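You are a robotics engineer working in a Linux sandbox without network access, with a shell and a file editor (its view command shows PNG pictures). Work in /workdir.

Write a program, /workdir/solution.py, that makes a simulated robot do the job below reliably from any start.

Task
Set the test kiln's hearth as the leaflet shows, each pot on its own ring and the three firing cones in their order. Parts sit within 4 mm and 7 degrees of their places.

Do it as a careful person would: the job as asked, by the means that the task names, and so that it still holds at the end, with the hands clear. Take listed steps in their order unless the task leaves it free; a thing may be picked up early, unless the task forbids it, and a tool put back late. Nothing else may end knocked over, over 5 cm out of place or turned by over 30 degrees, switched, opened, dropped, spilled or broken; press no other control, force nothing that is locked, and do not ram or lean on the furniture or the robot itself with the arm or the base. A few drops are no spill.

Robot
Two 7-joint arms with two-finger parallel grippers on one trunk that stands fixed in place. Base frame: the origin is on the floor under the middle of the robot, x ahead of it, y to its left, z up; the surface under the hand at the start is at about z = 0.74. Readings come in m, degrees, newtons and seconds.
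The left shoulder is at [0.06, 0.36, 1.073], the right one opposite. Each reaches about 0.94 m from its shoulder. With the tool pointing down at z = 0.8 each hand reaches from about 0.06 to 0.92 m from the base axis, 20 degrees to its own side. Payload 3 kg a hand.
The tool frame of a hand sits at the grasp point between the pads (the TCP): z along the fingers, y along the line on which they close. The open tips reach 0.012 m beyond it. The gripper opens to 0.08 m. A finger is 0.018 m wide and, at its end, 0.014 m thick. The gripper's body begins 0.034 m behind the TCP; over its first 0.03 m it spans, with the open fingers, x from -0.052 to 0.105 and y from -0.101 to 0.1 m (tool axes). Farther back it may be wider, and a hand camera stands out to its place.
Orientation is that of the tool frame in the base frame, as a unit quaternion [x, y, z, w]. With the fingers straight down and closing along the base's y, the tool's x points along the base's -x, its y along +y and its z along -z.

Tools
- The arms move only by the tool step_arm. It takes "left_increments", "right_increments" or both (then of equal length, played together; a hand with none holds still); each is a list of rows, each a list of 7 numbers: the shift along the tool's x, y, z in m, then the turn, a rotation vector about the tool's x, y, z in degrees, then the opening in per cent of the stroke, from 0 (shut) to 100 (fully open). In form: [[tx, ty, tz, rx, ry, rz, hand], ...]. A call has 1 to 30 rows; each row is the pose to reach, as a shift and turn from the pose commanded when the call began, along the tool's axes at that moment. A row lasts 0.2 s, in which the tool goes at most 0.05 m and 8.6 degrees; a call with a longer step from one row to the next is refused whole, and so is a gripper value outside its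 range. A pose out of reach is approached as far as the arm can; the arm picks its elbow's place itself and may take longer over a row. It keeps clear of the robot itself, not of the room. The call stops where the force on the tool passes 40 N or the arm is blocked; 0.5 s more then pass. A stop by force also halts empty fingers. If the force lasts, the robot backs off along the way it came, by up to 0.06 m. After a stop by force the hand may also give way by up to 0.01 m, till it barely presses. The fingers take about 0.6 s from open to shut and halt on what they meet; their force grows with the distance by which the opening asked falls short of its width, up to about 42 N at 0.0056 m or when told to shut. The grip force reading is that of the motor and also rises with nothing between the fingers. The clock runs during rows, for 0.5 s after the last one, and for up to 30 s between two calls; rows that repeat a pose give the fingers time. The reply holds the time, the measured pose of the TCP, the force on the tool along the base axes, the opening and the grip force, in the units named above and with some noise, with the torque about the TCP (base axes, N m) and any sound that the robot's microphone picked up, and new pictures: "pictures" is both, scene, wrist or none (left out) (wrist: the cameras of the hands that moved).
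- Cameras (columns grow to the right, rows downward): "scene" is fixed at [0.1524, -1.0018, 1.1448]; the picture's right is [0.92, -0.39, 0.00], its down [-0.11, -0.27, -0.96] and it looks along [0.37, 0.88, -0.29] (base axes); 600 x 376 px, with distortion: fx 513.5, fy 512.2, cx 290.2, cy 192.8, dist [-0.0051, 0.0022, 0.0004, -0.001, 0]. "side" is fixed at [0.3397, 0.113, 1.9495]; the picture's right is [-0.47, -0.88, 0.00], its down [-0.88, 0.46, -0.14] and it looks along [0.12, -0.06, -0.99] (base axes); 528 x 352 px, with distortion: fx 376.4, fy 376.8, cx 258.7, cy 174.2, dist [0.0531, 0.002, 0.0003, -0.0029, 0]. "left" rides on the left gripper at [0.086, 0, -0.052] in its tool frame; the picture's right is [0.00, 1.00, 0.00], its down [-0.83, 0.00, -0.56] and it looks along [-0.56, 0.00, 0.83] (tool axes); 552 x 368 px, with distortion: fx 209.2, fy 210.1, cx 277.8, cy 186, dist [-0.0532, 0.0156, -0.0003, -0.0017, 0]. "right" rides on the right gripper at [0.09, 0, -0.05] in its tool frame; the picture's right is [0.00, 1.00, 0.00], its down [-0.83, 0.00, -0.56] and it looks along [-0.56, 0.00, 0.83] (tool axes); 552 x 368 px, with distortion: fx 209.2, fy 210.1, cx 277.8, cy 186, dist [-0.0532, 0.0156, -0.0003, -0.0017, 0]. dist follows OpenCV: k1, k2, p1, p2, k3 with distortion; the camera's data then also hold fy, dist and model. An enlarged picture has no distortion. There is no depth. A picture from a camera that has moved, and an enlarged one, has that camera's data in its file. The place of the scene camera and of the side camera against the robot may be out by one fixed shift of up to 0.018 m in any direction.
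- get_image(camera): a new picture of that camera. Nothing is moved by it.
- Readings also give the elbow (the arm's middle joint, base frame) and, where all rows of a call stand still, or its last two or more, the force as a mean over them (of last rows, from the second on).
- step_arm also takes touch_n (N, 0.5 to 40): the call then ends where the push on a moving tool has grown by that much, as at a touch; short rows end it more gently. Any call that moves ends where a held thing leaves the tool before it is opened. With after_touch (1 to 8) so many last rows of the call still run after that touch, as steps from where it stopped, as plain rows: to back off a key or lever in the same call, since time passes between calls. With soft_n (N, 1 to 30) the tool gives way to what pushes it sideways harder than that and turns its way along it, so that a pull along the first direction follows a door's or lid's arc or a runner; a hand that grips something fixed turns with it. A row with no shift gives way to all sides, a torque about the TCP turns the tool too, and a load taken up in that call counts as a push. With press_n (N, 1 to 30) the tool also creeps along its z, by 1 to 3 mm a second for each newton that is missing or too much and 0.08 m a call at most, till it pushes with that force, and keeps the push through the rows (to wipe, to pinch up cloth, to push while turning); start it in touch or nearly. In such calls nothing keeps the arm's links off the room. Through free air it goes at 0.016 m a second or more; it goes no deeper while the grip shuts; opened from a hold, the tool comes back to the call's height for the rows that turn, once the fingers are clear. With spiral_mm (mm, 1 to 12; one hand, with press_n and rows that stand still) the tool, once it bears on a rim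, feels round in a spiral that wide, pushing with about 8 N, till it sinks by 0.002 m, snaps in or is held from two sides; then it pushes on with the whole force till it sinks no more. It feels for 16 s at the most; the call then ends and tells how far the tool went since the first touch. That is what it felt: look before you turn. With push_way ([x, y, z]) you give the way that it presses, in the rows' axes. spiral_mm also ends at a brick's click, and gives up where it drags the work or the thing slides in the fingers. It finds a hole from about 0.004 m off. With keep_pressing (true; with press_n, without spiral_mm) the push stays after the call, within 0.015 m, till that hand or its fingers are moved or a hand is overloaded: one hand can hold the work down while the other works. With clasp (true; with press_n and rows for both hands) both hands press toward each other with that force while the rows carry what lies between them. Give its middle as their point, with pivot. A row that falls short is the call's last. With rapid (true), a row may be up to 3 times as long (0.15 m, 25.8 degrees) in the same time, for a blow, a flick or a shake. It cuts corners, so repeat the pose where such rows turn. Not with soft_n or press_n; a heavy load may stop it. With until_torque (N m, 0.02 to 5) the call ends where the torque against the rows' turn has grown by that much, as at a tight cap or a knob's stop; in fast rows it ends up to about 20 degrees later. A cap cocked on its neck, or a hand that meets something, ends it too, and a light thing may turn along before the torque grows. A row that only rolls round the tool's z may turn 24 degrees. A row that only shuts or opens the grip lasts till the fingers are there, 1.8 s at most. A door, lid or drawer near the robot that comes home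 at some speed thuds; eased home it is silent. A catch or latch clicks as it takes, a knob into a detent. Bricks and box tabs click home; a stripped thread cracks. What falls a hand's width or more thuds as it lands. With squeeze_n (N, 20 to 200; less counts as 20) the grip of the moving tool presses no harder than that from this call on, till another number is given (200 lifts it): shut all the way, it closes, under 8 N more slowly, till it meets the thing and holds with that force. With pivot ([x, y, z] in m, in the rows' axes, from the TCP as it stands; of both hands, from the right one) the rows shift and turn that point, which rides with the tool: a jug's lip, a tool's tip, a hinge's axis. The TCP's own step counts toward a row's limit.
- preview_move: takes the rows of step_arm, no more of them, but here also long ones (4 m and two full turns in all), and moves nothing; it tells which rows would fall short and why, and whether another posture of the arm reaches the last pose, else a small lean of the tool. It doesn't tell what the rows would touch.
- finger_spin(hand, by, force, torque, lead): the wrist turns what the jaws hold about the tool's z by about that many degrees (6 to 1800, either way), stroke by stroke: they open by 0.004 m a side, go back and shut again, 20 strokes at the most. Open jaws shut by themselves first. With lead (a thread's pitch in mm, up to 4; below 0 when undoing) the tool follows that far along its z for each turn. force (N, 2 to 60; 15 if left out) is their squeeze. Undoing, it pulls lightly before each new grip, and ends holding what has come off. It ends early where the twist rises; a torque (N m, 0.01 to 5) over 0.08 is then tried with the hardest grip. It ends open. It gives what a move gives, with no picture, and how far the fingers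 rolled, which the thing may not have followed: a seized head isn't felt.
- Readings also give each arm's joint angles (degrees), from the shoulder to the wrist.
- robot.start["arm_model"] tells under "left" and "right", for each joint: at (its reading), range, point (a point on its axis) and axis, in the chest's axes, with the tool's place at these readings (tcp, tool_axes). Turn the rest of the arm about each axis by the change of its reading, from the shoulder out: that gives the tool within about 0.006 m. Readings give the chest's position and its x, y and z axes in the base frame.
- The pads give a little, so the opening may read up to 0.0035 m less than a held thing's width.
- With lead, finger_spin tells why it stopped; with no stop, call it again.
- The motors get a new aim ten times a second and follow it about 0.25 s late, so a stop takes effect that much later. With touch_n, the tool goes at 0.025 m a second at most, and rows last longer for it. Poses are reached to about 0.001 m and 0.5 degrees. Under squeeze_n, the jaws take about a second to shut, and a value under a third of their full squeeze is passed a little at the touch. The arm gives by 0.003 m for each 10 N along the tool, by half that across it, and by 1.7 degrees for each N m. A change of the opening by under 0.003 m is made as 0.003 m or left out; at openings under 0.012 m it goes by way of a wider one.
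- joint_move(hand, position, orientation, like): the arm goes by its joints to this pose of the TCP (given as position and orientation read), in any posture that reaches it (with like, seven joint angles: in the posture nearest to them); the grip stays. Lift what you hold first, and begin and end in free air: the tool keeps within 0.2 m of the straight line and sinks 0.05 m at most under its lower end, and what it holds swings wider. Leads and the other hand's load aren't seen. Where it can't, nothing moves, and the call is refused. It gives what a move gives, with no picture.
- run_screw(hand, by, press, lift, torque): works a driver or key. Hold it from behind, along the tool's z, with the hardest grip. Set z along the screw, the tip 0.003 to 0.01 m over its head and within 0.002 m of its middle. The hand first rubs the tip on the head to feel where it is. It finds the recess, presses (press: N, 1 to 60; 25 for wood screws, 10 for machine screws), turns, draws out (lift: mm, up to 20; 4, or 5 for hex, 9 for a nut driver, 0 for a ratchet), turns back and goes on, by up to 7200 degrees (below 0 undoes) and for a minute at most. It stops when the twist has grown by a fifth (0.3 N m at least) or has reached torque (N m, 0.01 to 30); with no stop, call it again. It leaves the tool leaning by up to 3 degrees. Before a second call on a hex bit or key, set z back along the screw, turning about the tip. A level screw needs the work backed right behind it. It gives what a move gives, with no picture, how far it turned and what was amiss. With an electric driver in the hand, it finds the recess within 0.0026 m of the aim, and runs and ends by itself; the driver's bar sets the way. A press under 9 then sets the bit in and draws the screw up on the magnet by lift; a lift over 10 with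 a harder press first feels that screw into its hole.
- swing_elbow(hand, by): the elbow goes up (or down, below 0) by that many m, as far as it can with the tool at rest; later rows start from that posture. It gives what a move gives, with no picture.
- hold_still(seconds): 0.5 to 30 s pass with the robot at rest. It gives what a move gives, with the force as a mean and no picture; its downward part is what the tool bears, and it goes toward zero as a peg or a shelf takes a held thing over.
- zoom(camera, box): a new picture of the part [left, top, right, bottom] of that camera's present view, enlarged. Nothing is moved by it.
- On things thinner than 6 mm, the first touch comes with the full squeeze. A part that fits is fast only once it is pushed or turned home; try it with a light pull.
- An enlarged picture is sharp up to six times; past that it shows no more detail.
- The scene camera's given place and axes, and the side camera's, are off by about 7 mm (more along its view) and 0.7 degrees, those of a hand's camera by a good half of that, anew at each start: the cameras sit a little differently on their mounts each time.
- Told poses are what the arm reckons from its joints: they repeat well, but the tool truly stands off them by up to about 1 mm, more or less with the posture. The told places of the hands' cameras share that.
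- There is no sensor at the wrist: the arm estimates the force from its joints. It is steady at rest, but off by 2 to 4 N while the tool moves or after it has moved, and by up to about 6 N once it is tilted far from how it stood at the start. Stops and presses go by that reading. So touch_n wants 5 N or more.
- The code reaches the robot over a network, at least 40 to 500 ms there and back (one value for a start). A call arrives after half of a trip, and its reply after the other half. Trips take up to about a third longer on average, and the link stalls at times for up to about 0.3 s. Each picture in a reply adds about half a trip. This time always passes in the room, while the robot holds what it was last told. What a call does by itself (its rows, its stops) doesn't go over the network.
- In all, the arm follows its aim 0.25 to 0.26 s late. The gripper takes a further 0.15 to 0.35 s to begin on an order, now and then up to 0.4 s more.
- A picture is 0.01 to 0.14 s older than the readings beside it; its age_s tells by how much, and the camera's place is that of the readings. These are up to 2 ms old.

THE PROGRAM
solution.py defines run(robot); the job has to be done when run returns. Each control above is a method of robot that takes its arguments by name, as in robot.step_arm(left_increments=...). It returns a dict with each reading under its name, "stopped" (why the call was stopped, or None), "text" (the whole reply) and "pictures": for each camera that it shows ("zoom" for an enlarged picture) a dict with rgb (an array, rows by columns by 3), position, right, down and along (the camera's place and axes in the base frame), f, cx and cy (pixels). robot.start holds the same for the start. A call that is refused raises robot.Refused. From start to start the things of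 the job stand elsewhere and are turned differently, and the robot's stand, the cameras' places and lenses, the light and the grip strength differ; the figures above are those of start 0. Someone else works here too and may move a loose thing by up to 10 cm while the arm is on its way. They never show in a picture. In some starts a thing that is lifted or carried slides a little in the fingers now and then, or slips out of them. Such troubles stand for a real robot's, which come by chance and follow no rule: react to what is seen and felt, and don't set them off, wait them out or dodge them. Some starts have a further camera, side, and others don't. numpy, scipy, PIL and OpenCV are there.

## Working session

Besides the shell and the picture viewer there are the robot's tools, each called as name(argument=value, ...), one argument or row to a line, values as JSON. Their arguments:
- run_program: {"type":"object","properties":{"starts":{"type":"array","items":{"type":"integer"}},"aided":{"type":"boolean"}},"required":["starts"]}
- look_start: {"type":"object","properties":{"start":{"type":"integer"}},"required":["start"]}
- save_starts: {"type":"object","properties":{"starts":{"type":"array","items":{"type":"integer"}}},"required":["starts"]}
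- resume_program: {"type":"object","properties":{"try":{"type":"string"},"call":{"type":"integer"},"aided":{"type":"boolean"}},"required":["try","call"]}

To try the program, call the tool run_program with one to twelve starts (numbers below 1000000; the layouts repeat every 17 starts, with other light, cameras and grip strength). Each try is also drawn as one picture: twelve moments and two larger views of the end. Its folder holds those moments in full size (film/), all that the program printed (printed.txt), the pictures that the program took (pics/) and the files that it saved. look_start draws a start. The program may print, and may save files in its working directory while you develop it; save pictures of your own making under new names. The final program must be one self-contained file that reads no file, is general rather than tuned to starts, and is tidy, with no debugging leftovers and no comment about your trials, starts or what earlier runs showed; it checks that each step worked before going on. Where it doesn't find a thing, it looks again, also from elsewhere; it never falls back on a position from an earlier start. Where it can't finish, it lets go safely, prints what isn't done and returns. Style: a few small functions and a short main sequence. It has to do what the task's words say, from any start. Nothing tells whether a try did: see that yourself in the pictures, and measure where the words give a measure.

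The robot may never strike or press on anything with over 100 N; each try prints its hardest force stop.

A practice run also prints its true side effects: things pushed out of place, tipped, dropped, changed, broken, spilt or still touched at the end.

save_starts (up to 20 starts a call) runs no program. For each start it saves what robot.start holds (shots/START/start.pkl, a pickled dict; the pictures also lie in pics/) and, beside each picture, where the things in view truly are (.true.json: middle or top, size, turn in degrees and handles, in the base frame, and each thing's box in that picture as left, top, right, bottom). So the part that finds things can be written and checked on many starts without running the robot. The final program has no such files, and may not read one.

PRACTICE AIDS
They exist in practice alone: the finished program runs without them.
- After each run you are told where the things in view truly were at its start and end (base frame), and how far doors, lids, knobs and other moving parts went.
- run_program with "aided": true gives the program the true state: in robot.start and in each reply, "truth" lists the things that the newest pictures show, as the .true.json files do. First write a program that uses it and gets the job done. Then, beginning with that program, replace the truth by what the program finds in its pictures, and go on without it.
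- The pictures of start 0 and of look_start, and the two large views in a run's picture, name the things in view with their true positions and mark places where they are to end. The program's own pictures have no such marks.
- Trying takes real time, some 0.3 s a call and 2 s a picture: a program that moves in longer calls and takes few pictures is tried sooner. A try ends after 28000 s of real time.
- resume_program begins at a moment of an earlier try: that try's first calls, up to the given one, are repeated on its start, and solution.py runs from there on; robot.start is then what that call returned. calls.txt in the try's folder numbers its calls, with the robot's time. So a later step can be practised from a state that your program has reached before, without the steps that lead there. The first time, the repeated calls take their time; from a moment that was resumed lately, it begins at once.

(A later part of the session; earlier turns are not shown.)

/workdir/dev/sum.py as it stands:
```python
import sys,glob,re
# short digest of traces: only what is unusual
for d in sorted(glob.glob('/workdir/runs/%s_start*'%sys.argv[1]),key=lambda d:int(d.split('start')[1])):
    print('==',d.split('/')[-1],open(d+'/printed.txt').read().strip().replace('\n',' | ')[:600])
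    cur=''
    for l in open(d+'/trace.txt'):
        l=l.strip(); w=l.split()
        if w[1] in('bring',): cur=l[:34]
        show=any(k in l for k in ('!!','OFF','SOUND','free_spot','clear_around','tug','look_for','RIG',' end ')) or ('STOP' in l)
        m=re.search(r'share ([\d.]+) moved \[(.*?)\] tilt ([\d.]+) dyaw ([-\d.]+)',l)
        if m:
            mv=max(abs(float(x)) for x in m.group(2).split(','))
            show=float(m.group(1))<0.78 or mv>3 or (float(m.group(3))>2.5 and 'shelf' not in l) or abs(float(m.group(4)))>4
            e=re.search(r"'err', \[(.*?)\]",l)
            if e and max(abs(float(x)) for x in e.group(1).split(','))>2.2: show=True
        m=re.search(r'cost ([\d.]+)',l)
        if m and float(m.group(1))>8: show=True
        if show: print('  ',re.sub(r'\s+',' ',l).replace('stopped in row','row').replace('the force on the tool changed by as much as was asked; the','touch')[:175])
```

run_program(
  starts=[600,601,602,603,604,605,606,607,608,609,610,611],
)

```text
start 600: the program ran to its end; ended at 869 s after 529 calls; force stops 0; side effects: none; picture: runs/045_start600/film.png
truly, at the start (base frame, m): tall kiln prop middle [0.558, 0.189, 0.793], turned -163.0 degrees; tall kiln prop middle [0.405, 0.079, 0.793], turned -47.0 degrees; tall kiln prop middle [0.54, 0.113, 0.793], turned -19.0 degrees; green bud bottle middle [0.823, -0.228, 0.778], turned 79.0 degrees; black bud bottle middle [0.501, -0.415, 0.778], turned -96.0 degrees; blue bud bottle middle [0.405, 0.0, 0.778], turned -165.0 degrees; three-ring kiln shelf middle [0.717, 0.176, 0.779], turned -104.0 degrees; short kiln prop middle [0.537, 0.353, 0.779], turned 87.0 degrees; short kiln prop middle [0.48, -0.012, 0.779], turned -133.0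 degrees; short kiln prop middle [0.466, 0.086, 0.779], turned 100.0 degrees; white sake cup middle [0.462, -0.232, 0.763], turned -37.0 degrees; red sake cup middle [0.545, -0.214, 0.763], turned -178.0 degrees; yellow sake cup middle [0.542, -0.302, 0.763], turned 9.0 degrees; top kiln shelf middle [0.677, -0.3, 0.779], turned -89.0 degrees; brown salt jar middle [0.67, -0.477, 0.759], turned -176.0 degrees; salt jar lid middle [0.463, -0.514, 0.753], turned -71.0 degrees
truly, at the end (base frame, m): tall kiln prop middle [0.575, -0.051, 0.834], turned 167.0 degrees; tall kiln prop middle [0.695, -0.127, 0.833], turned -47.0 degrees; tall kiln prop middle [0.694, 0.028, 0.834], turned -35.0 degrees; green bud bottle middle [0.592, 0.013, 0.818], turned 91.0 degrees; black bud bottle middle [0.681, -0.05, 0.818], turned -90.0 degrees; blue bud bottle middle [0.59, -0.114, 0.818], turned -90.0 degrees; three-ring kiln shelf middle [0.636, -0.05, 0.872], turned -90.0 degrees; short kiln prop middle [0.574, -0.05, 0.915], turned 42.0 degrees; short kiln prop middle [0.694, -0.128, 0.915], turned -103.0 degrees; short kiln prop middle [0.695, 0.028, 0.915], turned 100.0 degrees; white sake cup middle [0.591, 0.014, 0.899], turned -36.0 degrees; red sake cup middle [0.681, -0.049, 0.899], turned -162.0 degrees; yellow sake cup middle [0.59, -0.114, 0.899], turned 114.0 degrees; top kiln shelf middle [0.636, -0.049, 0.94], turned -90.0 degrees; brown salt jar middle [0.613, 0.0, 0.963], turned -56.0 degrees; salt jar lid middle [0.613, 0.001, 0.988], turned -26.0 degrees

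start 601: the program ran to its end; ended at 1474 s after 737 calls; force stops 0; side effects: none; picture: runs/045_start601/film.png
truly, at the start (base frame, m): tall kiln prop middle [0.614, 0.165, 0.793], turned -26.0 degrees; tall kiln prop middle [0.569, 0.102, 0.793], turned 98.0 degrees; tall kiln prop middle [0.767, 0.336, 0.793], turned -85.0 degrees; green bud bottle middle [0.893, -0.408, 0.778], turned -15.0 degrees; black bud bottle middle [0.823, -0.521, 0.778], turned -131.0 degrees; blue bud bottle middle [0.714, -0.28, 0.778], turned 125.0 degrees; three-ring kiln shelf middle [0.895, 0.228, 0.779], turned -90.0 degrees; short kiln prop middle [0.552, 0.188, 0.779], turned 45.0 degrees; short kiln prop middle [0.685, 0.192, 0.779], turned -8.0 degrees; short kiln prop middle [0.546, -0.024, 0.779], turned 55.0 degrees; white sake cup middle [0.72, -0.402, 0.763], turned -97.0 degrees; red sake cup middle [0.609, -0.175, 0.763], turned -95.0 degrees; yellow sake cup middle [0.596, -0.277, 0.763], turned -64.0 degrees; top kiln shelf middle [0.856, -0.251, 0.779], turned -95.0 degrees; brown salt jar middle [0.719, -0.492, 0.759], turned -156.0 degrees; salt jar lid middle [0.809, -0.399, 0.753], turned -171.0 degrees
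truly, at the end (base frame, m): tall kiln prop middle [0.846, 0.077, 0.833], turned -27.0 degrees; tall kiln prop middle [0.845, -0.078, 0.834], turned -157.0 degrees; tall kiln prop middle [0.725, 0.0, 0.833], turned -115.0 degrees; green bud bottle middle [0.741, 0.064, 0.818], turned 90.0 degrees; black bud bottle middle [0.831, 0.0, 0.818], turned -90.0 degrees; blue bud bottle middle [0.74, -0.063, 0.818], turned 0.0 degrees; three-ring kiln shelf middle [0.785, 0.0, 0.872], turned -91.0 degrees; short kiln prop middle [0.845, 0.078, 0.915], turned 60.0 degrees; short kiln prop middle [0.725, 0.0, 0.915], turned -19.0 degrees; short kiln prop middle [0.845, -0.079, 0.915], turned 70.0 degrees; white sake cup middle [0.741, 0.065, 0.899], turned -82.0 degrees; red sake cup middle [0.831, 0.0, 0.899], turned 144.0 degrees; yellow sake cup middle [0.741, -0.063, 0.899], turned 11.0 degrees; top kiln shelf middle [0.786, 0.0, 0.94], turned -90.0 degrees; brown salt jar middle [0.763, 0.05, 0.963], turned -140.0 degrees; salt jar lid middle [0.764, 0.05, 0.988], turned -67.0 degrees
the green bottle slipped from the fingers
the short prop slipped from the fingers

start 602: the program ran to its end; ended at 929 s after 566 calls; force stops 0; side effects: none; picture: runs/045_start602/film.png
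truly, at the start (base frame, m): tall kiln prop middle [0.606, 0.113, 0.793], turned -6.0 degrees; tall kiln prop middle [0.554, 0.421, 0.793], turned 174.0 degrees; tall kiln prop middle [0.596, 0.245, 0.793], turned 87.0 degrees; green bud bottle middle [0.65, -0.25, 0.778], turned 20.0 degrees; black bud bottle middle [0.685, -0.342, 0.778], turned -13.0 degrees; blue bud bottle middle [0.61, -0.07, 0.778], turned 11.0 degrees; three-ring kiln shelf middle [0.832, 0.292, 0.779], turned -84.0 degrees; short kiln prop middle [0.673, 0.3, 0.779], turned 129.0 degrees; short kiln prop middle [0.642, 0.185, 0.779], turned -56.0 degrees; short kiln prop middle [0.78, 0.45, 0.779], turned -143.0 degrees; white sake cup middle [0.62, -0.172, 0.763], turned -163.0 degrees; red sake cup middle [0.577, -0.289, 0.763], turned -31.0 degrees; yellow sake cup middle [0.54, -0.208, 0.763], turned 8.0 degrees; top kiln shelf middle [0.792, -0.192, 0.779], turned -89.0 degrees; brown salt jar middle [0.726, -0.448, 0.759], turned 110.0 degrees; salt jar lid middle [0.842, -0.389, 0.753], turned 119.0 degrees
truly, at the end (base frame, m): tall kiln prop middle [0.795, -0.028, 0.833], turned -21.0 degrees; tall kiln prop middle [0.675, 0.049, 0.833], turned 143.0 degrees; tall kiln prop middle [0.795, 0.128, 0.834], turned 86.0 degrees; green bud bottle middle [0.69, 0.114, 0.818], turned 0.0 degrees; black bud bottle middle [0.781, 0.049, 0.818], turned 90.0 degrees; blue bud bottle middle [0.691, -0.015, 0.818], turned 0.0 degrees; three-ring kiln shelf middle [0.735, 0.05, 0.872], turned -90.0 degrees; short kiln prop middle [0.795, 0.127, 0.915], turned 114.0 degrees; short kiln prop middle [0.796, -0.029, 0.915], turned -25.0 degrees; short kiln prop middle [0.675, 0.049, 0.915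], turned -174.0 degrees; white sake cup middle [0.692, 0.114, 0.899], turned 167.0 degrees; red sake cup middle [0.781, 0.05, 0.899], turned -32.0 degrees; yellow sake cup middle [0.691, -0.013, 0.899], turned 83.0 degrees; top kiln shelf middle [0.735, 0.05, 0.94], turned -90.0 degrees; brown salt jar middle [0.713, 0.101, 0.963], turned 170.0 degrees; salt jar lid middle [0.713, 0.102, 0.988], turned 28.0 degrees
the lid is not where it was

start 603: the program ran to its end; ended at 926 s after 526 calls; force stops 0; side effects: none; picture: runs/045_start603/film.png
truly, at the start (base frame, m): tall kiln prop middle [0.622, 0.17, 0.793], turned -132.0 degrees; tall kiln prop middle [0.585, 0.324, 0.793], turned 174.0 degrees; tall kiln prop middle [0.644, 0.34, 0.793], turned -113.0 degrees; green bud bottle middle [0.568, -0.174, 0.778], turned 109.0 degrees; black bud bottle middle [0.69, -0.534, 0.778], turned 179.0 degrees; blue bud bottle middle [0.502, -0.032, 0.778], turned -176.0 degrees; three-ring kiln shelf middle [0.827, 0.247, 0.779], turned -108.0 degrees; short kiln prop middle [0.611, 0.239, 0.779], turned 139.0 degrees; short kiln prop middle [0.606, -0.028, 0.779], turned 158.0 degrees; short kiln prop middle [0.523, 0.187, 0.779], turned 123.0 degrees; white sake cup middle [0.838, -0.532, 0.763], turned -111.0 degrees; red sake cup middle [0.577, -0.316, 0.763], turned 44.0 degrees; yellow sake cup middle [0.556, -0.442, 0.763], turned -81.0 degrees; top kiln shelf middle [0.812, -0.22, 0.779], turned -88.0 degrees; brown salt jar middle [0.667, -0.403, 0.759], turned -16.0 degrees; salt jar lid middle [0.855, -0.439, 0.753], turned -11.0 degrees
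truly, at the end (base frame, m): tall kiln prop middle [0.795, -0.077, 0.833], turned -147.0 degrees; tall kiln prop middle [0.795, 0.078, 0.834], turned 144.0 degrees; tall kiln prop middle [0.675, 0.0, 0.833], turned -143.0 degrees; green bud bottle middle [0.691, 0.064, 0.818], turned 90.0 degrees; black bud bottle middle [0.781, 0.001, 0.818], turned -180.0 degrees; blue bud bottle middle [0.691, -0.064, 0.818], turned -90.0 degrees; three-ring kiln shelf middle [0.735, 0.0, 0.872], turned -90.0 degrees; short kiln prop middle [0.676, -0.001, 0.915], turned 124.0 degrees; short kiln prop middle [0.795, -0.078, 0.915], turned -157.0 degrees; short kiln prop middle [0.796, 0.079, 0.915], turned 93.0 degrees; white sake cup middle [0.691, 0.064, 0.899], turned -141.0 degrees; red sake cup middle [0.782, -0.001, 0.899], turned 75.0 degrees; yellow sake cup middle [0.691, -0.064, 0.899], turned 39.0 degrees; top kiln shelf middle [0.736, 0.0, 0.94], turned -90.0 degrees; brown salt jar middle [0.714, 0.05, 0.963], turned 29.0 degrees; salt jar lid middle [0.715, 0.05, 0.988], turned 19.0 degrees

start 604: the program ran to its end; ended at 1049 s after 545 calls; force stops 0; side effects: none; picture: runs/045_start604/film.png
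truly, at the start (base frame, m): tall kiln prop middle [0.762, 0.086, 0.793], turned -127.0 degrees; tall kiln prop middle [0.497, 0.144, 0.793], turned -128.0 degrees; tall kiln prop middle [0.468, 0.215, 0.793], turned 175.0 degrees; green bud bottle middle [0.668, -0.428, 0.778], turned -104.0 degrees; black bud bottle middle [0.526, -0.41, 0.778], turned -116.0 degrees; blue bud bottle middle [0.432, -0.389, 0.778], turned 40.0 degrees; three-ring kiln shelf middle [0.712, 0.27, 0.779], turned -72.0 degrees; short kiln prop middle [0.511, 0.304, 0.779], turned 169.0 degrees; short kiln prop middle [0.516, 0.032, 0.779], turned 7.0 degrees; short kiln prop middle [0.421, 0.347, 0.779], turned -51.0 degrees; white sake cup middle [0.507, -0.531, 0.763], turned 167.0 degrees; red sake cup middle [0.516, -0.186, 0.763], turned 24.0 degrees; yellow sake cup middle [0.512, -0.3, 0.763], turned 30.0 degrees; top kiln shelf middle [0.673, -0.258, 0.779], turned -93.0 degrees; brown salt jar middle [0.762, -0.454, 0.759], turned -71.0 degrees; salt jar lid middle [0.839, -0.097, 0.753], turned 116.0 degrees
truly, at the end (base frame, m): tall kiln prop middle [0.695, -0.079, 0.834], turned -142.0 degrees; tall kiln prop middle [0.695, 0.078, 0.833], turned -97.0 degrees; tall kiln prop middle [0.575, -0.001, 0.833], turned 160.0 degrees; green bud bottle middle [0.591, 0.064, 0.818], turned -90.0 degrees; black bud bottle middle [0.681, 0.0, 0.818], turned -89.0 degrees; blue bud bottle middle [0.59, -0.063, 0.818], turned -90.0 degrees; three-ring kiln shelf middle [0.635, 0.0, 0.872], turned -90.0 degrees; short kiln prop middle [0.694, 0.079, 0.915], turned 154.0 degrees; short kiln prop middle [0.695, -0.078, 0.915], turned 52.0 degrees; short kiln prop middle [0.575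, 0.0, 0.915], turned -82.0 degrees; white sake cup middle [0.591, 0.064, 0.899], turned -177.0 degrees; red sake cup middle [0.68, -0.001, 0.899], turned -21.0 degrees; yellow sake cup middle [0.591, -0.064, 0.899], turned 105.0 degrees; top kiln shelf middle [0.635, 0.0, 0.94], turned -90.0 degrees; brown salt jar middle [0.612, 0.049, 0.963], turned -9.0 degrees; salt jar lid middle [0.612, 0.05, 0.988], turned 71.0 degrees

start 605: the program ran to its end; ended at 896 s after 550 calls; force stops 0; side effects: none; picture: runs/045_start605/film.png
truly, at the start (base frame, m): tall kiln prop middle [0.458, -0.003, 0.793], turned -165.0 degrees; tall kiln prop middle [0.426, 0.344, 0.793], turned 141.0 degrees; tall kiln prop middle [0.518, 0.379, 0.793], turned 79.0 degrees; green bud bottle middle [0.487, -0.244, 0.778], turned -109.0 degrees; black bud bottle middle [0.407, -0.309, 0.778], turned -172.0 degrees; blue bud bottle middle [0.499, -0.178, 0.778], turned -3.0 degrees; three-ring kiln shelf middle [0.664, 0.278, 0.779], turned -100.0 degrees; short kiln prop middle [0.402, 0.169, 0.779], turned -56.0 degrees; short kiln prop middle [0.392, 0.44, 0.779], turned -13.0 degrees; short kiln prop middle [0.603, 0.445, 0.779], turned 98.0 degrees; white sake cup middle [0.456, -0.371, 0.763], turned 176.0 degrees; red sake cup middle [0.403, -0.132, 0.763], turned -79.0 degrees; yellow sake cup middle [0.46, -0.471, 0.763], turned -147.0 degrees; top kiln shelf middle [0.629, -0.17, 0.779], turned -87.0 degrees; brown salt jar middle [0.534, -0.336, 0.759], turned -173.0 degrees; salt jar lid middle [0.635, -0.435, 0.753], turned 80.0 degrees
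truly, at the end (base frame, m): tall kiln prop middle [0.645, -0.028, 0.833], turned 177.0 degrees; tall kiln prop middle [0.646, 0.128, 0.833], turned 111.0 degrees; tall kiln prop middle [0.526, 0.051, 0.833], turned 49.0 degrees; green bud bottle middle [0.542, 0.114, 0.818], turned 180.0 degrees; black bud bottle middle [0.631, 0.05, 0.818], turned -179.0 degrees; blue bud bottle middle [0.541, -0.014, 0.818], turned 89.0 degrees; three-ring kiln shelf middle [0.585, 0.05, 0.872], turned -90.0 degrees; short kiln prop middle [0.645, -0.028, 0.915], turned -56.0 degrees; short kiln prop middle [0.645, 0.128, 0.915], turned -44.0 degrees; short kiln prop middle [0.525, 0.051, 0.915], turned 52.0 degrees; white sake cup middle [0.542, 0.114, 0.899], turned 176.0 degrees; red sake cup middle [0.629, 0.05, 0.899], turned -110.0 degrees; yellow sake cup middle [0.542, -0.013, 0.899], turned -43.0 degrees; top kiln shelf middle [0.586, 0.05, 0.94], turned -90.0 degrees; brown salt jar middle [0.564, 0.1, 0.963], turned -127.0 degrees; salt jar lid middle [0.564, 0.1, 0.988], turned 126.0 degrees
the tall prop slipped from the fingers

start 606: the program ran to its end; ended at 991 s after 604 calls; force stops 0; side effects: none; picture: runs/045_start606/film.png
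truly, at the start (base frame, m): tall kiln prop middle [0.601, 0.0, 0.793], turned -125.0 degrees; tall kiln prop middle [0.531, 0.046, 0.793], turned 16.0 degrees; tall kiln prop middle [0.62, 0.4, 0.793], turned 70.0 degrees; green bud bottle middle [0.882, -0.464, 0.778], turned -96.0 degrees; black bud bottle middle [0.791, -0.544, 0.778], turned 25.0 degrees; blue bud bottle middle [0.89, -0.154, 0.778], turned 71.0 degrees; three-ring kiln shelf middle [0.781, 0.242, 0.779], turned -82.0 degrees; short kiln prop middle [0.578, 0.215, 0.779], turned -76.0 degrees; short kiln prop middle [0.538, 0.137, 0.779], turned -159.0 degrees; short kiln prop middle [0.569, 0.266, 0.779], turned 95.0 degrees; white sake cup middle [0.694, -0.601, 0.763], turned -13.0 degrees; red sake cup middle [0.558, -0.252, 0.763], turned 20.0 degrees; yellow sake cup middle [0.556, -0.355, 0.763], turned -123.0 degrees; top kiln shelf middle [0.704, -0.287, 0.779], turned -99.0 degrees; brown salt jar middle [0.857, -0.324, 0.759], turned 55.0 degrees; salt jar lid middle [0.64, -0.458, 0.753], turned 173.0 degrees
truly, at the end (base frame, m): tall kiln prop middle [0.795, -0.129, 0.834], turned -171.0 degrees; tall kiln prop middle [0.796, 0.027, 0.833], turned 16.0 degrees; tall kiln prop middle [0.675, -0.05, 0.833], turned 40.0 degrees; green bud bottle middle [0.69, 0.013, 0.818], turned 0.0 degrees; black bud bottle middle [0.781, -0.05, 0.818], turned 91.0 degrees; blue bud bottle middle [0.69, -0.115, 0.818], turned 91.0 degrees; three-ring kiln shelf middle [0.735, -0.05, 0.872], turned -90.0 degrees; short kiln prop middle [0.795, 0.027, 0.915], turned 180.0 degrees; short kiln prop middle [0.795, -0.128, 0.915], turned 171.0 degrees; short kiln prop middle [0.675, -0.051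, 0.915], turned 79.0 degrees; white sake cup middle [0.691, 0.014, 0.899], turned 2.0 degrees; red sake cup middle [0.781, -0.05, 0.899], turned 34.0 degrees; yellow sake cup middle [0.69, -0.114, 0.899], turned -18.0 degrees; top kiln shelf middle [0.736, -0.05, 0.94], turned -90.0 degrees; brown salt jar middle [0.713, -0.001, 0.963], turned 88.0 degrees; salt jar lid middle [0.713, 0.0, 0.988], turned -107.0 degrees
the lid is not where it was

start 607: the program ran to its end; ended at 1046 s after 525 calls; force stops 0; side effects: none; picture: runs/045_start607/film.png
truly, at the start (base frame, m): tall kiln prop middle [0.461, 0.079, 0.793], turned -109.0 degrees; tall kiln prop middle [0.563, 0.213, 0.793], turned 91.0 degrees; tall kiln prop middle [0.57, 0.316, 0.793], turned 74.0 degrees; green bud bottle middle [0.871, -0.068, 0.778], turned -101.0 degrees; black bud bottle middle [0.796, -0.44, 0.778], turned -118.0 degrees; blue bud bottle middle [0.577, -0.186, 0.778], turned -74.0 degrees; three-ring kiln shelf middle [0.795, 0.221, 0.779], turned -90.0 degrees; short kiln prop middle [0.55, 0.428, 0.779], turned 180.0 degrees; short kiln prop middle [0.504, 0.333, 0.779], turned 70.0 degrees; short kiln prop middle [0.491, 0.273, 0.779], turned 20.0 degrees; white sake cup middle [0.584, -0.376, 0.763], turned 88.0 degrees; red sake cup middle [0.499, -0.234, 0.763], turned 72.0 degrees; yellow sake cup middle [0.578, -0.265, 0.763], turned -90.0 degrees; top kiln shelf middle [0.709, -0.253, 0.779], turned -89.0 degrees; brown salt jar middle [0.683, -0.472, 0.759], turned 7.0 degrees; salt jar lid middle [0.505, -0.365, 0.753], turned 152.0 degrees
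truly, at the end (base frame, m): tall kiln prop middle [0.745, -0.077, 0.833], turned -139.0 degrees; tall kiln prop middle [0.745, 0.077, 0.833], turned 90.0 degrees; tall kiln prop middle [0.626, 0.0, 0.833], turned 44.0 degrees; green bud bottle middle [0.641, 0.064, 0.818], turned -180.0 degrees; black bud bottle middle [0.732, 0.0, 0.818], turned 180.0 degrees; blue bud bottle middle [0.641, -0.064, 0.818], turned 180.0 degrees; three-ring kiln shelf middle [0.686, 0.001, 0.872], turned -90.0 degrees; short kiln prop middle [0.626, 0.0, 0.915], turned 135.0 degrees; short kiln prop middle [0.746, 0.078, 0.915], turned 69.0 degrees; short kiln prop middle [0.746, -0.078, 0.915], turned -11.0 degrees; white sake cup middle [0.642, 0.064, 0.899], turned 88.0 degrees; red sake cup middle [0.732, 0.001, 0.899], turned 102.0 degrees; yellow sake cup middle [0.641, -0.064, 0.899], turned 15.0 degrees; top kiln shelf middle [0.686, 0.0, 0.94], turned -90.0 degrees; brown salt jar middle [0.663, 0.05, 0.963], turned 51.0 degrees; salt jar lid middle [0.662, 0.05, 0.988], turned -177.0 degrees

start 608: the program ran to its end; ended at 910 s after 563 calls; force stops 0; side effects: none; picture: runs/045_start608/film.png
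truly, at the start (base frame, m): tall kiln prop middle [0.559, 0.064, 0.793], turned 30.0 degrees; tall kiln prop middle [0.478, 0.357, 0.793], turned 124.0 degrees; tall kiln prop middle [0.635, 0.177, 0.793], turned -89.0 degrees; green bud bottle middle [0.548, -0.403, 0.778], turned -41.0 degrees; black bud bottle middle [0.49, -0.278, 0.778], turned -115.0 degrees; blue bud bottle middle [0.868, -0.279, 0.778], turned -86.0 degrees; three-ring kiln shelf middle [0.776, 0.143, 0.779], turned -81.0 degrees; short kiln prop middle [0.499, 0.255, 0.779], turned -39.0 degrees; short kiln prop middle [0.64, 0.277, 0.779], turned -89.0 degrees; short kiln prop middle [0.518, 0.19, 0.779], turned -42.0 degrees; white sake cup middle [0.573, -0.291, 0.763], turned -166.0 degrees; red sake cup middle [0.473, -0.405, 0.763], turned 70.0 degrees; yellow sake cup middle [0.606, -0.568, 0.763], turned 164.0 degrees; top kiln shelf middle [0.707, -0.364, 0.779], turned -90.0 degrees; brown salt jar middle [0.719, -0.552, 0.759], turned 124.0 degrees; salt jar lid middle [0.497, -0.518, 0.753], turned -93.0 degrees
truly, at the end (base frame, m): tall kiln prop middle [0.745, -0.177, 0.834], turned 0.0 degrees; tall kiln prop middle [0.624, -0.1, 0.833], turned 79.0 degrees; tall kiln prop middle [0.744, -0.023, 0.833], turned -104.0 degrees; green bud bottle middle [0.64, -0.037, 0.818], turned 0.0 degrees; black bud bottle middle [0.73, -0.099, 0.818], turned -89.0 degrees; blue bud bottle middle [0.641, -0.165, 0.818], turned -90.0 degrees; three-ring kiln shelf middle [0.686, -0.1, 0.872], turned -90.0 degrees; short kiln prop middle [0.745, -0.022, 0.915], turned -69.0 degrees; short kiln prop middle [0.624, -0.099, 0.915], turned -119.0 degrees; short kiln prop middle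 [0.745, -0.178, 0.915], turned -131.0 degrees; white sake cup middle [0.641, -0.035, 0.899], turned -150.0 degrees; red sake cup middle [0.732, -0.1, 0.899], turned 85.0 degrees; yellow sake cup middle [0.64, -0.163, 0.899], turned -86.0 degrees; top kiln shelf middle [0.686, -0.101, 0.94], turned -90.0 degrees; brown salt jar middle [0.662, -0.048, 0.963], turned 155.0 degrees; salt jar lid middle [0.663, -0.048, 0.988], turned -48.0 degrees
the red cup slipped from the fingers
the red cup is not where it was

start 609: the program ran to its end; ended at 824 s after 520 calls; force stops 0; side effects: none; picture: runs/045_start609/film.png
truly, at the start (base frame, m): tall kiln prop middle [0.719, 0.085, 0.793], turned -40.0 degrees; tall kiln prop middle [0.488, 0.393, 0.793], turned -41.0 degrees; tall kiln prop middle [0.6, 0.342, 0.793], turned -19.0 degrees; green bud bottle middle [0.616, -0.397, 0.778], turned 63.0 degrees; black bud bottle middle [0.559, -0.572, 0.778], turned 57.0 degrees; blue bud bottle middle [0.601, -0.259, 0.778], turned 79.0 degrees; three-ring kiln shelf middle [0.735, 0.227, 0.779], turned -83.0 degrees; short kiln prop middle [0.536, 0.298, 0.779], turned 142.0 degrees; short kiln prop middle [0.572, 0.163, 0.779], turned 54.0 degrees; short kiln prop middle [0.483, 0.006, 0.779], turned 21.0 degrees; white sake cup middle [0.667, -0.578, 0.763], turned 77.0 degrees; red sake cup middle [0.5, -0.235, 0.763], turned -168.0 degrees; yellow sake cup middle [0.535, -0.442, 0.763], turned -133.0 degrees; top kiln shelf middle [0.742, -0.323, 0.779], turned -89.0 degrees; brown salt jar middle [0.646, -0.485, 0.759], turned 134.0 degrees; salt jar lid middle [0.796, -0.506, 0.753], turned -157.0 degrees
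truly, at the end (base frame, m): tall kiln prop middle [0.745, -0.129, 0.834], turned -11.0 degrees; tall kiln prop middle [0.625, -0.05, 0.833], turned -70.0 degrees; tall kiln prop middle [0.745, 0.028, 0.834], turned -49.0 degrees; green bud bottle middle [0.64, 0.014, 0.818], turned 92.0 degrees; black bud bottle middle [0.731, -0.05, 0.818], turned 91.0 degrees; blue bud bottle middle [0.639, -0.115, 0.818], turned 0.0 degrees; three-ring kiln shelf middle [0.685, -0.05, 0.872], turned -90.0 degrees; short kiln prop middle [0.625, -0.051, 0.915], turned 113.0 degrees; short kiln prop middle [0.745, 0.027, 0.915], turned 39.0 degrees; short kiln prop middle [0.745, -0.128, 0.915], turned -9.0 degrees; white sake cup middle [0.641, 0.015, 0.899], turned 92.0 degrees; red sake cup middle [0.73, -0.05, 0.899], turned -79.0 degrees; yellow sake cup middle [0.639, -0.114, 0.899], turned -14.0 degrees; top kiln shelf middle [0.686, -0.05, 0.94], turned -90.0 degrees; brown salt jar middle [0.663, 0.0, 0.963], turned 179.0 degrees; salt jar lid middle [0.662, 0.0, 0.988], turned -82.0 degrees

start 610: the program ran to its end; ended at 788 s after 504 calls; force stops 0; side effects: none; picture: runs/045_start610/film.png
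truly, at the start (base frame, m): tall kiln prop middle [0.783, 0.11, 0.793], turned -9.0 degrees; tall kiln prop middle [0.804, 0.209, 0.793], turned 130.0 degrees; tall kiln prop middle [0.588, 0.418, 0.793], turned 172.0 degrees; green bud bottle middle [0.435, -0.201, 0.778], turned -164.0 degrees; black bud bottle middle [0.522, -0.414, 0.778], turned -64.0 degrees; blue bud bottle middle [0.521, -0.226, 0.778], turned -109.0 degrees; three-ring kiln shelf middle [0.669, 0.283, 0.779], turned -90.0 degrees; short kiln prop middle [0.498, 0.19, 0.779], turned -1.0 degrees; short kiln prop middle [0.437, 0.203, 0.779], turned 51.0 degrees; short kiln prop middle [0.473, 0.281, 0.779], turned -158.0 degrees; white sake cup middle [0.439, -0.47, 0.763], turned 2.0 degrees; red sake cup middle [0.426, -0.272, 0.763], turned -162.0 degrees; yellow sake cup middle [0.522, -0.157, 0.763], turned -175.0 degrees; top kiln shelf middle [0.712, -0.305, 0.779], turned -90.0 degrees; brown salt jar middle [0.675, -0.543, 0.759], turned 87.0 degrees; salt jar lid middle [0.513, -0.328, 0.753], turned -27.0 degrees
truly, at the end (base frame, m): tall kiln prop middle [0.694, -0.079, 0.833], turned -99.0 degrees; tall kiln prop middle [0.695, 0.077, 0.833], turned 84.0 degrees; tall kiln prop middle [0.575, 0.0, 0.833], turned 142.0 degrees; green bud bottle middle [0.591, 0.065, 0.818], turned -180.0 degrees; black bud bottle middle [0.681, 0.0, 0.818], turned 1.0 degrees; blue bud bottle middle [0.59, -0.063, 0.818], turned -179.0 degrees; three-ring kiln shelf middle [0.635, 0.0, 0.872], turned -90.0 degrees; short kiln prop middle [0.695, -0.077, 0.915], turned -31.0 degrees; short kiln prop middle [0.694, 0.078, 0.915], turned 51.0 degrees; short kiln prop middle [0.575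, 0.0, 0.915], turned -173.0 degrees; white sake cup middle [0.591, 0.065, 0.899], turned 16.0 degrees; red sake cup middle [0.681, 0.0, 0.899], turned -72.0 degrees; yellow sake cup middle [0.589, -0.063, 0.899], turned -114.0 degrees; top kiln shelf middle [0.636, 0.0, 0.94], turned -90.0 degrees; brown salt jar middle [0.614, 0.05, 0.963], turned 132.0 degrees; salt jar lid middle [0.614, 0.049, 0.988], turned 3.0 degrees

start 611: the program ran to its end; ended at 886 s after 502 calls; force stops 0; side effects: none; picture: runs/045_start611/film.png
truly, at the start (base frame, m): tall kiln prop middle [0.495, 0.154, 0.793], turned 114.0 degrees; tall kiln prop middle [0.446, 0.22, 0.793], turned -104.0 degrees; tall kiln prop middle [0.505, 0.235, 0.793], turned 59.0 degrees; green bud bottle middle [0.561, -0.246, 0.778], turned -100.0 degrees; black bud bottle middle [0.693, -0.481, 0.778], turned 74.0 degrees; blue bud bottle middle [0.797, -0.081, 0.778], turned 142.0 degrees; three-ring kiln shelf middle [0.693, 0.195, 0.779], turned -71.0 degrees; short kiln prop middle [0.511, 0.291, 0.779], turned 151.0 degrees; short kiln prop middle [0.513, 0.096, 0.779], turned 120.0 degrees; short kiln prop middle [0.531, 0.366, 0.779], turned -9.0 degrees; white sake cup middle [0.467, -0.368, 0.763], turned -114.0 degrees; red sake cup middle [0.485, -0.266, 0.763], turned 125.0 degrees; yellow sake cup middle [0.446, -0.458, 0.763], turned 110.0 degrees; top kiln shelf middle [0.693, -0.313, 0.779], turned -92.0 degrees; brown salt jar middle [0.693, -0.598, 0.759], turned 167.0 degrees; salt jar lid middle [0.611, -0.521, 0.753], turned 131.0 degrees
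truly, at the end (base frame, m): tall kiln prop middle [0.696, -0.128, 0.834], turned 84.0 degrees; tall kiln prop middle [0.695, 0.028, 0.834], turned -43.0 degrees; tall kiln prop middle [0.575, -0.051, 0.833], turned 29.0 degrees; green bud bottle middle [0.591, 0.014, 0.818], turned -90.0 degrees; black bud bottle middle [0.681, -0.05, 0.818], turned 90.0 degrees; blue bud bottle middle [0.591, -0.114, 0.818], turned -91.0 degrees; three-ring kiln shelf middle [0.635, -0.05, 0.872], turned -90.0 degrees; short kiln prop middle [0.695, 0.028, 0.915], turned 137.0 degrees; short kiln prop middle [0.695, -0.129, 0.915], turned 90.0 degrees; short kiln prop middle [0.575, -0.05, 0.915], turned -55.0 degrees; white sake cup middle [0.591, 0.014, 0.899], turned -114.0 degrees; red sake cup middle [0.682, -0.05, 0.899], turned 139.0 degrees; yellow sake cup middle [0.591, -0.114, 0.899], turned -130.0 degrees; top kiln shelf middle [0.636, -0.05, 0.94], turned -90.0 degrees; brown salt jar middle [0.614, 0.0, 0.963], turned -148.0 degrees; salt jar lid middle [0.614, 0.0, 0.988], turned 176.0 degrees
```

```bash
cd /workdir; export OMP_NUM_THREADS=1; python3 dev/sum.py 045 | grep -v "STOP row.*touch" | cut -c1-150; cat dev/endpics.py; cd dev; python3 endpics.py 045
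```

```text
== 045_start600 
   47 free_spots jar
   47 -> free_spots [ 0.604 -0.467 0.74 ] tilt 0
   175 fit blue bottle held share 0.97 moved [1.6, 0.6, 1.1] tilt 2.8 dyaw 0.6 z 0.7946
   210 fit three-ring shelf held share 1.00 moved [-2.0, 6.3, -2.9] tilt 5.6 dyaw 1.2 z 0.9099
   491 fit yellow cone held share 0.97 moved [-1.8, 2.2, 0.5] tilt 3.0 dyaw -0.6 z 0.9769
   529 end elbow y 0.4599 hearth [ 0.63392152 -0.04943132 0.73999349] cpu 57 real 774
== 045_start601 the green bottle slipped from the fingers | the short prop slipped from the fingers
   47 tug cone holder [0.656 0.07 0.749]
   55 OFF right [-2.2, -1.2, -6.4] 0.4 at [0.621 0.058 0.8 ] stretch 0.614 [21.9, 48.8, 17.3, 89.9, -18.4, 44.3, -58.0]
   55 look_for cone holder
   66 -> look_for cone holder middle [0.621 0.057 0.749] tilt 0
   66 -> tug True
   69 tug cone holder [0.621 0.057 0.749]
   69 -> tug False
   69 clear_around cone holder
   69 free_spots tall prop
   69 -> free_spots [0.598 0.24 0.74 ] tilt 0
   88 free_spots cone holder
   88 -> free_spots [ 0.605 -0.4 0.74 ] tilt 0
   101 fit cone holder held share 1.00 moved [-2.0, 0.6, -5.2] tilt 4.1 dyaw -0.2 z 0.7648
   106 free_spots lid
   106 -> free_spots [ 0.625 -0.5 0.74 ] tilt 0
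   216 STOP row 6 (right hand): the held thing left the tool; the commanded pose is now the [0.8898, -0.4088, 0.912] [-0.4, 0.9, -1.3] 0.0
   216 look_for green bottle
   228 -> look_for green bottle middle [ 0.834 -0.38 0.775] tilt 63
   230 free_spots green bottle
   230 !! NoWay no way was found to take the green bottle to its place
   230 tug green bottle [ 0.834 -0.38 0.775]
   235 fit green bottle share 0.97 moved [0.5, 0.6, 0.0] tilt 63.1 dyaw 0.2 z 0.7580
   238 OFF right [-0.3, 0.6, -6.6] 0.3 at [ 0.826 -0.42 0.843] stretch 0.640 [-9.4, 50.2, 4.9, 81.5, 8.1, 36.5, -42.4]
   238 look_for green bottle
   248 -> look_for green bottle middle [ 0.783 -0.416 0.759] tilt 90
   248 -> tug True
   250 free_spots green bottle
   250 -> free_spots [ 0.812 -0.601 0.758] tilt 88
   255 fit green bottle share 0.97 moved [-0.5, -0.4, 0.0] tilt 90.0 dyaw -0.1 z 0.7587
   266 look_for green bottle
   276 -> look_for green bottle middle [ 0.781 -0.58 0.759] tilt 90
   278 free_spots green bottle
   278 -> free_spots [ 0.781 -0.6 0.74 ] tilt 0
   283 fit green bottle share 0.97 moved [0.1, -0.0, 0.0] tilt 90.0 dyaw -0.1 z 0.7587
   294 look_for green bottle
   306 -> look_for green bottle middle [ 0.779 -0.599 0.778] tilt 0
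   442 STOP row 4 (left hand): the held thing left the tool; the commanded pose is now the [0.6852, 0.1929, 0.8594] [1.0, -0.4, -2.1] 0.0
   442 look_for short prop
   453 -> look_for short prop middle [0.685 0.193 0.779] tilt 0
   475 take right cost 8.2 tips 28 pick [ 31. 18. -60.] place 180.0
   618 fit jar share 0.99 moved [-5.5, 3.0, 0.0] tilt 0.0 dyaw 0.0 z 0.9440
   653 fit lid held share 0.85 moved [1.7, 1.8, 2.2] tilt 3.9 dyaw 0.1 z 0.9985
   737 end elbow y 0.4659 hearth [7.84996128e-01 5.87634703e-04 7.40009554e-01] cpu 130 real 1208
== 045_start602 the lid is not where it was
   48 free_spots short prop
   48 -> free_spots [0.713 0.47 0.74 ] tilt 0
   65 free_spots lid
   65 -> free_spots [ 0.84 -0.43 0.74] tilt 0
   72 fit lid share 0.15 moved [-2.8, -0.5, 0.0] tilt 0.0 dyaw 0.0 z 0.7400
   72 !! Lost the lid is not where it was
   72 look_for lid
   84 -> look_for lid middle [ 0.816 -0.325 0.753] tilt 0
   566 end elbow y 0.5118 hearth [0.73584754 0.05023983 0.74001461] cpu 62 real 821
== 045_start603 
   47 free_spots cone holder
   47 -> free_spots [0.54 0.4 0.74] tilt 0
   48 take left cost 10.0 tips 9 pick [ 0. -0. -76.] place -90.0
   210 fit three-ring shelf held share 0.98 moved [0.1, -3.5, 0.5] tilt 3.8 dyaw -0.0 z 0.9124
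   374 fit top shelf held share 0.92 moved [-0.1, -5.2, 0.4] tilt 3.4 dyaw -0.6 z 0.9814
   526 end elbow y 0.496 hearth [ 7.35859785e-01 -2.69551331e-04 7.40014713e-01] cpu 59 real 827
== 045_start604 
   47 free_spots lid
   47 -> free_spots [ 0.82 -0.16 0.74] tilt 0
   429 fit jar share 0.99 moved [-5.8, 1.3, 0.0] tilt 0.0 dyaw 0.0 z 0.9440
   545 end elbow y 0.4851 hearth [6.34076436e-01 8.10911766e-05 7.40005338e-01] cpu 59 real 889
== 045_start605 the tall prop slipped from the fingers
   48 free_spots cone holder
   48 -> free_spots [0.492 0.25 0.74 ] tilt 0
   79 STOP row 4 (right hand): the held thing left the tool; the commanded pose is now the [0.4587, -0.0022, 0.8741] [-0.7, -0.5, 0.8] 0.0
   79 look_for tall prop
   90 -> look_for tall prop middle [ 0.456 -0.002 0.793] tilt 0
   160 fit black bottle held share 1.00 moved [-0.2, 0.1, 0.4] tilt 0.5 dyaw -4.5 z 0.7954
   400 fit top shelf held share 0.96 moved [-1.0, -6.7, 0.8] tilt 3.5 dyaw -1.2 z 0.9819
   535 fit green cone held share 1.00 moved [-2.3, 0.8, 0.5] tilt 2.7 dyaw 0.2 z 0.9771
   550 end elbow y 0.4922 hearth [0.58482536 0.050415 0.74001474] cpu 65 real 801
== 045_start606 the lid is not where it was
   47 free_spots green bottle
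   47 -> free_spots [ 0.799 -0.45 0.74 ] tilt 0
   65 free_spots cone holder
   65 -> free_spots [0.637 0.15 0.74 ] tilt 0
   68 take right cost 15.6 tips 9 pick [ -8. -9. 141.] place -90.0
   86 free_spots lid
   86 -> free_spots [ 0.598 -0.45 0.74 ] tilt 0
   94 fit lid share 0.03 moved [3.7, 2.9, 0.0] tilt 0.0 dyaw 0.0 z 0.7400
   94 !! Lost the lid is not where it was
   94 look_for lid
   104 -> look_for lid middle [ 0.725 -0.508 0.753] tilt 0
   266 fit three-ring shelf held share 0.97 moved [-0.8, -3.6, 0.5] tilt 3.8 dyaw -0.1 z 0.9132
   478 fit jar held share 0.73 moved [-1.0, -0.7, 0.8] tilt 0.4 dyaw -0.0 z 0.9586
   483 fit jar share 0.99 moved [-5.1, 4.4, 0.0] tilt 0.0 dyaw 0.0 z 0.9440
   546 take right cost 10.4 tips 27 pick [ -7. -14. -27.] place 90.0
   604 end elbow y 0.497 hearth [ 0.73422844 -0.05117073 0.74001135] cpu 63 real 843
== 045_start607 
   48 free_spots jar
   48 -> free_spots [ 0.654 -0.5 0.74 ] tilt 0
   210 fit three-ring shelf held share 1.00 moved [0.7, 3.7, 0.9] tilt 3.8 dyaw 0.1 z 0.9141
   525 end elbow y 0.474 hearth [6.85354605e-01 1.41030232e-04 7.40016534e-01] cpu 57 real 876
== 045_start608 the red cup slipped from the fingers | the red cup is not where it was
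   47 free_spots jar
   47 -> free_spots [ 0.791 -0.557 0.74 ] tilt 0
   155 fit green bottle held share 0.94 moved [0.3, 2.0, 0.2] tilt 3.3 dyaw 0.2 z 0.7939
   294 STOP row 5 (right hand): the held thing left the tool; the commanded pose is now the [0.4704, -0.4056, 0.8649] [0.0, 0.1, 2.6] 0.0
   294 look_for red cup
   305 -> look_for red cup middle [ 0.472 -0.405 0.763] tilt 0
   311 fit red cup share 0.13 moved [-1.4, -1.8, 0.0] tilt 0.0 dyaw 0.0 z 0.7400
   311 !! Lost the red cup is not where it was
   311 look_for red cup
   321 -> look_for red cup middle [ 0.54 -0.414 0.763] tilt 0
   510 take right cost 9.1 tips 27 pick [-25. -26. 137.] place -90.0
   526 fit yellow cone held share 0.00 moved [0.0, 0.0, 0.0] tilt 0.3 dyaw 0.0 z 0.9764
   563 end elbow y 0.4799 hearth [ 0.68373228 -0.09942939 0.74000748] cpu 65 real 817
== 045_start609 
   48 free_spots lid
   48 -> free_spots [ 0.81 -0.552 0.74 ] tilt 0
   129 fit black bottle share 1.00 moved [0.3, 0.2, 0.0] tilt 0.0 dyaw -6.3 z 0.7400
   515 fit lid share 0.70 moved [0.2, 1.3, 0.0] tilt 0.0 dyaw 0.0 z 0.9750
   520 end elbow y 0.4921 hearth [ 0.68480322 -0.05050719 0.74000386] cpu 55 real 753
== 045_start610 
   504 end elbow y 0.4808 hearth [ 6.34698859e-01 -2.07446844e-04 7.40009468e-01] cpu 53 real 698
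== 045_start611 
   502 end elbow y 0.468 hearth [ 0.63523111 -0.05032916 0.74001263] cpu 55 real 793
# montage of the last zoom of the holder in each run of a batch, with the last measured offsets of holder and cones
from load import *
import glob
ims=[]
for d in sorted(glob.glob('/workdir/runs/%s_start*'%sys.argv[1]),key=lambda d:int(d.split('start')[1])):
    D=pickle.load(open(d+'/log.pkl','rb')); S=D['states'][max(D['states'])]
    goals={S['things'][k][0]:Pose(at,ax) for k,at,ax in S['steps']}; txt=[]; pic=None
    for n in ('cone holder','pink cone','yellow cone','green cone'):
        L=[(l,f) for l in D['log'] for f in l.get('fits',[]) if f['name']==n and f['share']>0.62]
        if not L: continue
        l,f=L[-1]; t=mk(n,*f['after']); g=goals[n]
        txt.append('%s %.1fmm %+.1f°'%(n.split()[0],np.linalg.norm(t.at-g.at)*1000,wrap(t.yaw-g.yaw,t.shape.period)))
        if n=='cone holder': pic=l
    print(d.split('/')[-1],' | '.join(txt))
    if pic:
        im=cv2.resize(pic['pic']['rgb'][::-1,::-1],(330,220),interpolation=cv2.INTER_AREA); cv2.putText(im,d.split('start')[1],(4,16),0,0.55,(255,255,0),1); ims.append(im)
while len(ims)%4: ims.append(np.zeros_like(ims[0]))
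cv2.imwrite('/tmp/m.png',np.vstack([np.hstack(ims[i:i+4]) for i in range(0,len(ims),4)])[...,::-1])
045_start600 cone 1.5mm +0.2° | pink 1.0mm +1.1° | yellow 1.3mm +0.3° | green 0.9mm -2.6°
045_start601 cone 0.4mm -0.0° | pink 0.9mm +1.2° | yellow 1.0mm +1.7° | green 0.6mm +0.8°
045_start602 cone 0.6mm -0.0° | pink 2.1mm +1.2° | yellow 1.3mm +1.0° | green 1.2mm -0.1°
045_start603 cone 1.0mm -0.1° | pink 1.5mm +0.2° | yellow 0.5mm +1.2° | green 0.9mm -0.0°
045_start604 cone 0.5mm +0.2° | pink 1.1mm -0.0° | yellow 1.3mm -0.0° | green 0.6mm -0.7°
045_start605 cone 0.7mm +0.0° | pink 1.2mm +0.8° | yellow 0.5mm +1.6° | green 1.1mm -1.2°
045_start606 cone 0.4mm -0.1° | pink 0.8mm +0.3° | yellow 0.7mm +2.8° | green 1.2mm +1.2°
045_start607 cone 0.5mm +0.3° | pink 0.4mm +0.3° | yellow 1.1mm +0.1° | green 1.1mm +0.4°
045_start608 cone 0.6mm -0.3° | pink 0.8mm +1.7° | yellow 1.8mm +1.7° | green 2.4mm +2.4°
045_start609 cone 1.1mm +0.3° | pink 1.6mm -4.5° | yellow 1.5mm +0.2° | green 1.6mm -1.7°
045_start610 cone 0.6mm -0.3° | pink 1.5mm +1.7° | yellow 1.0mm +0.8° | green 0.8mm -0.8°
045_start611 cone 0.5mm +0.1° | pink 0.7mm +1.9° | yellow 0.6mm -0.5° | green 0.6mm -1.7°
```

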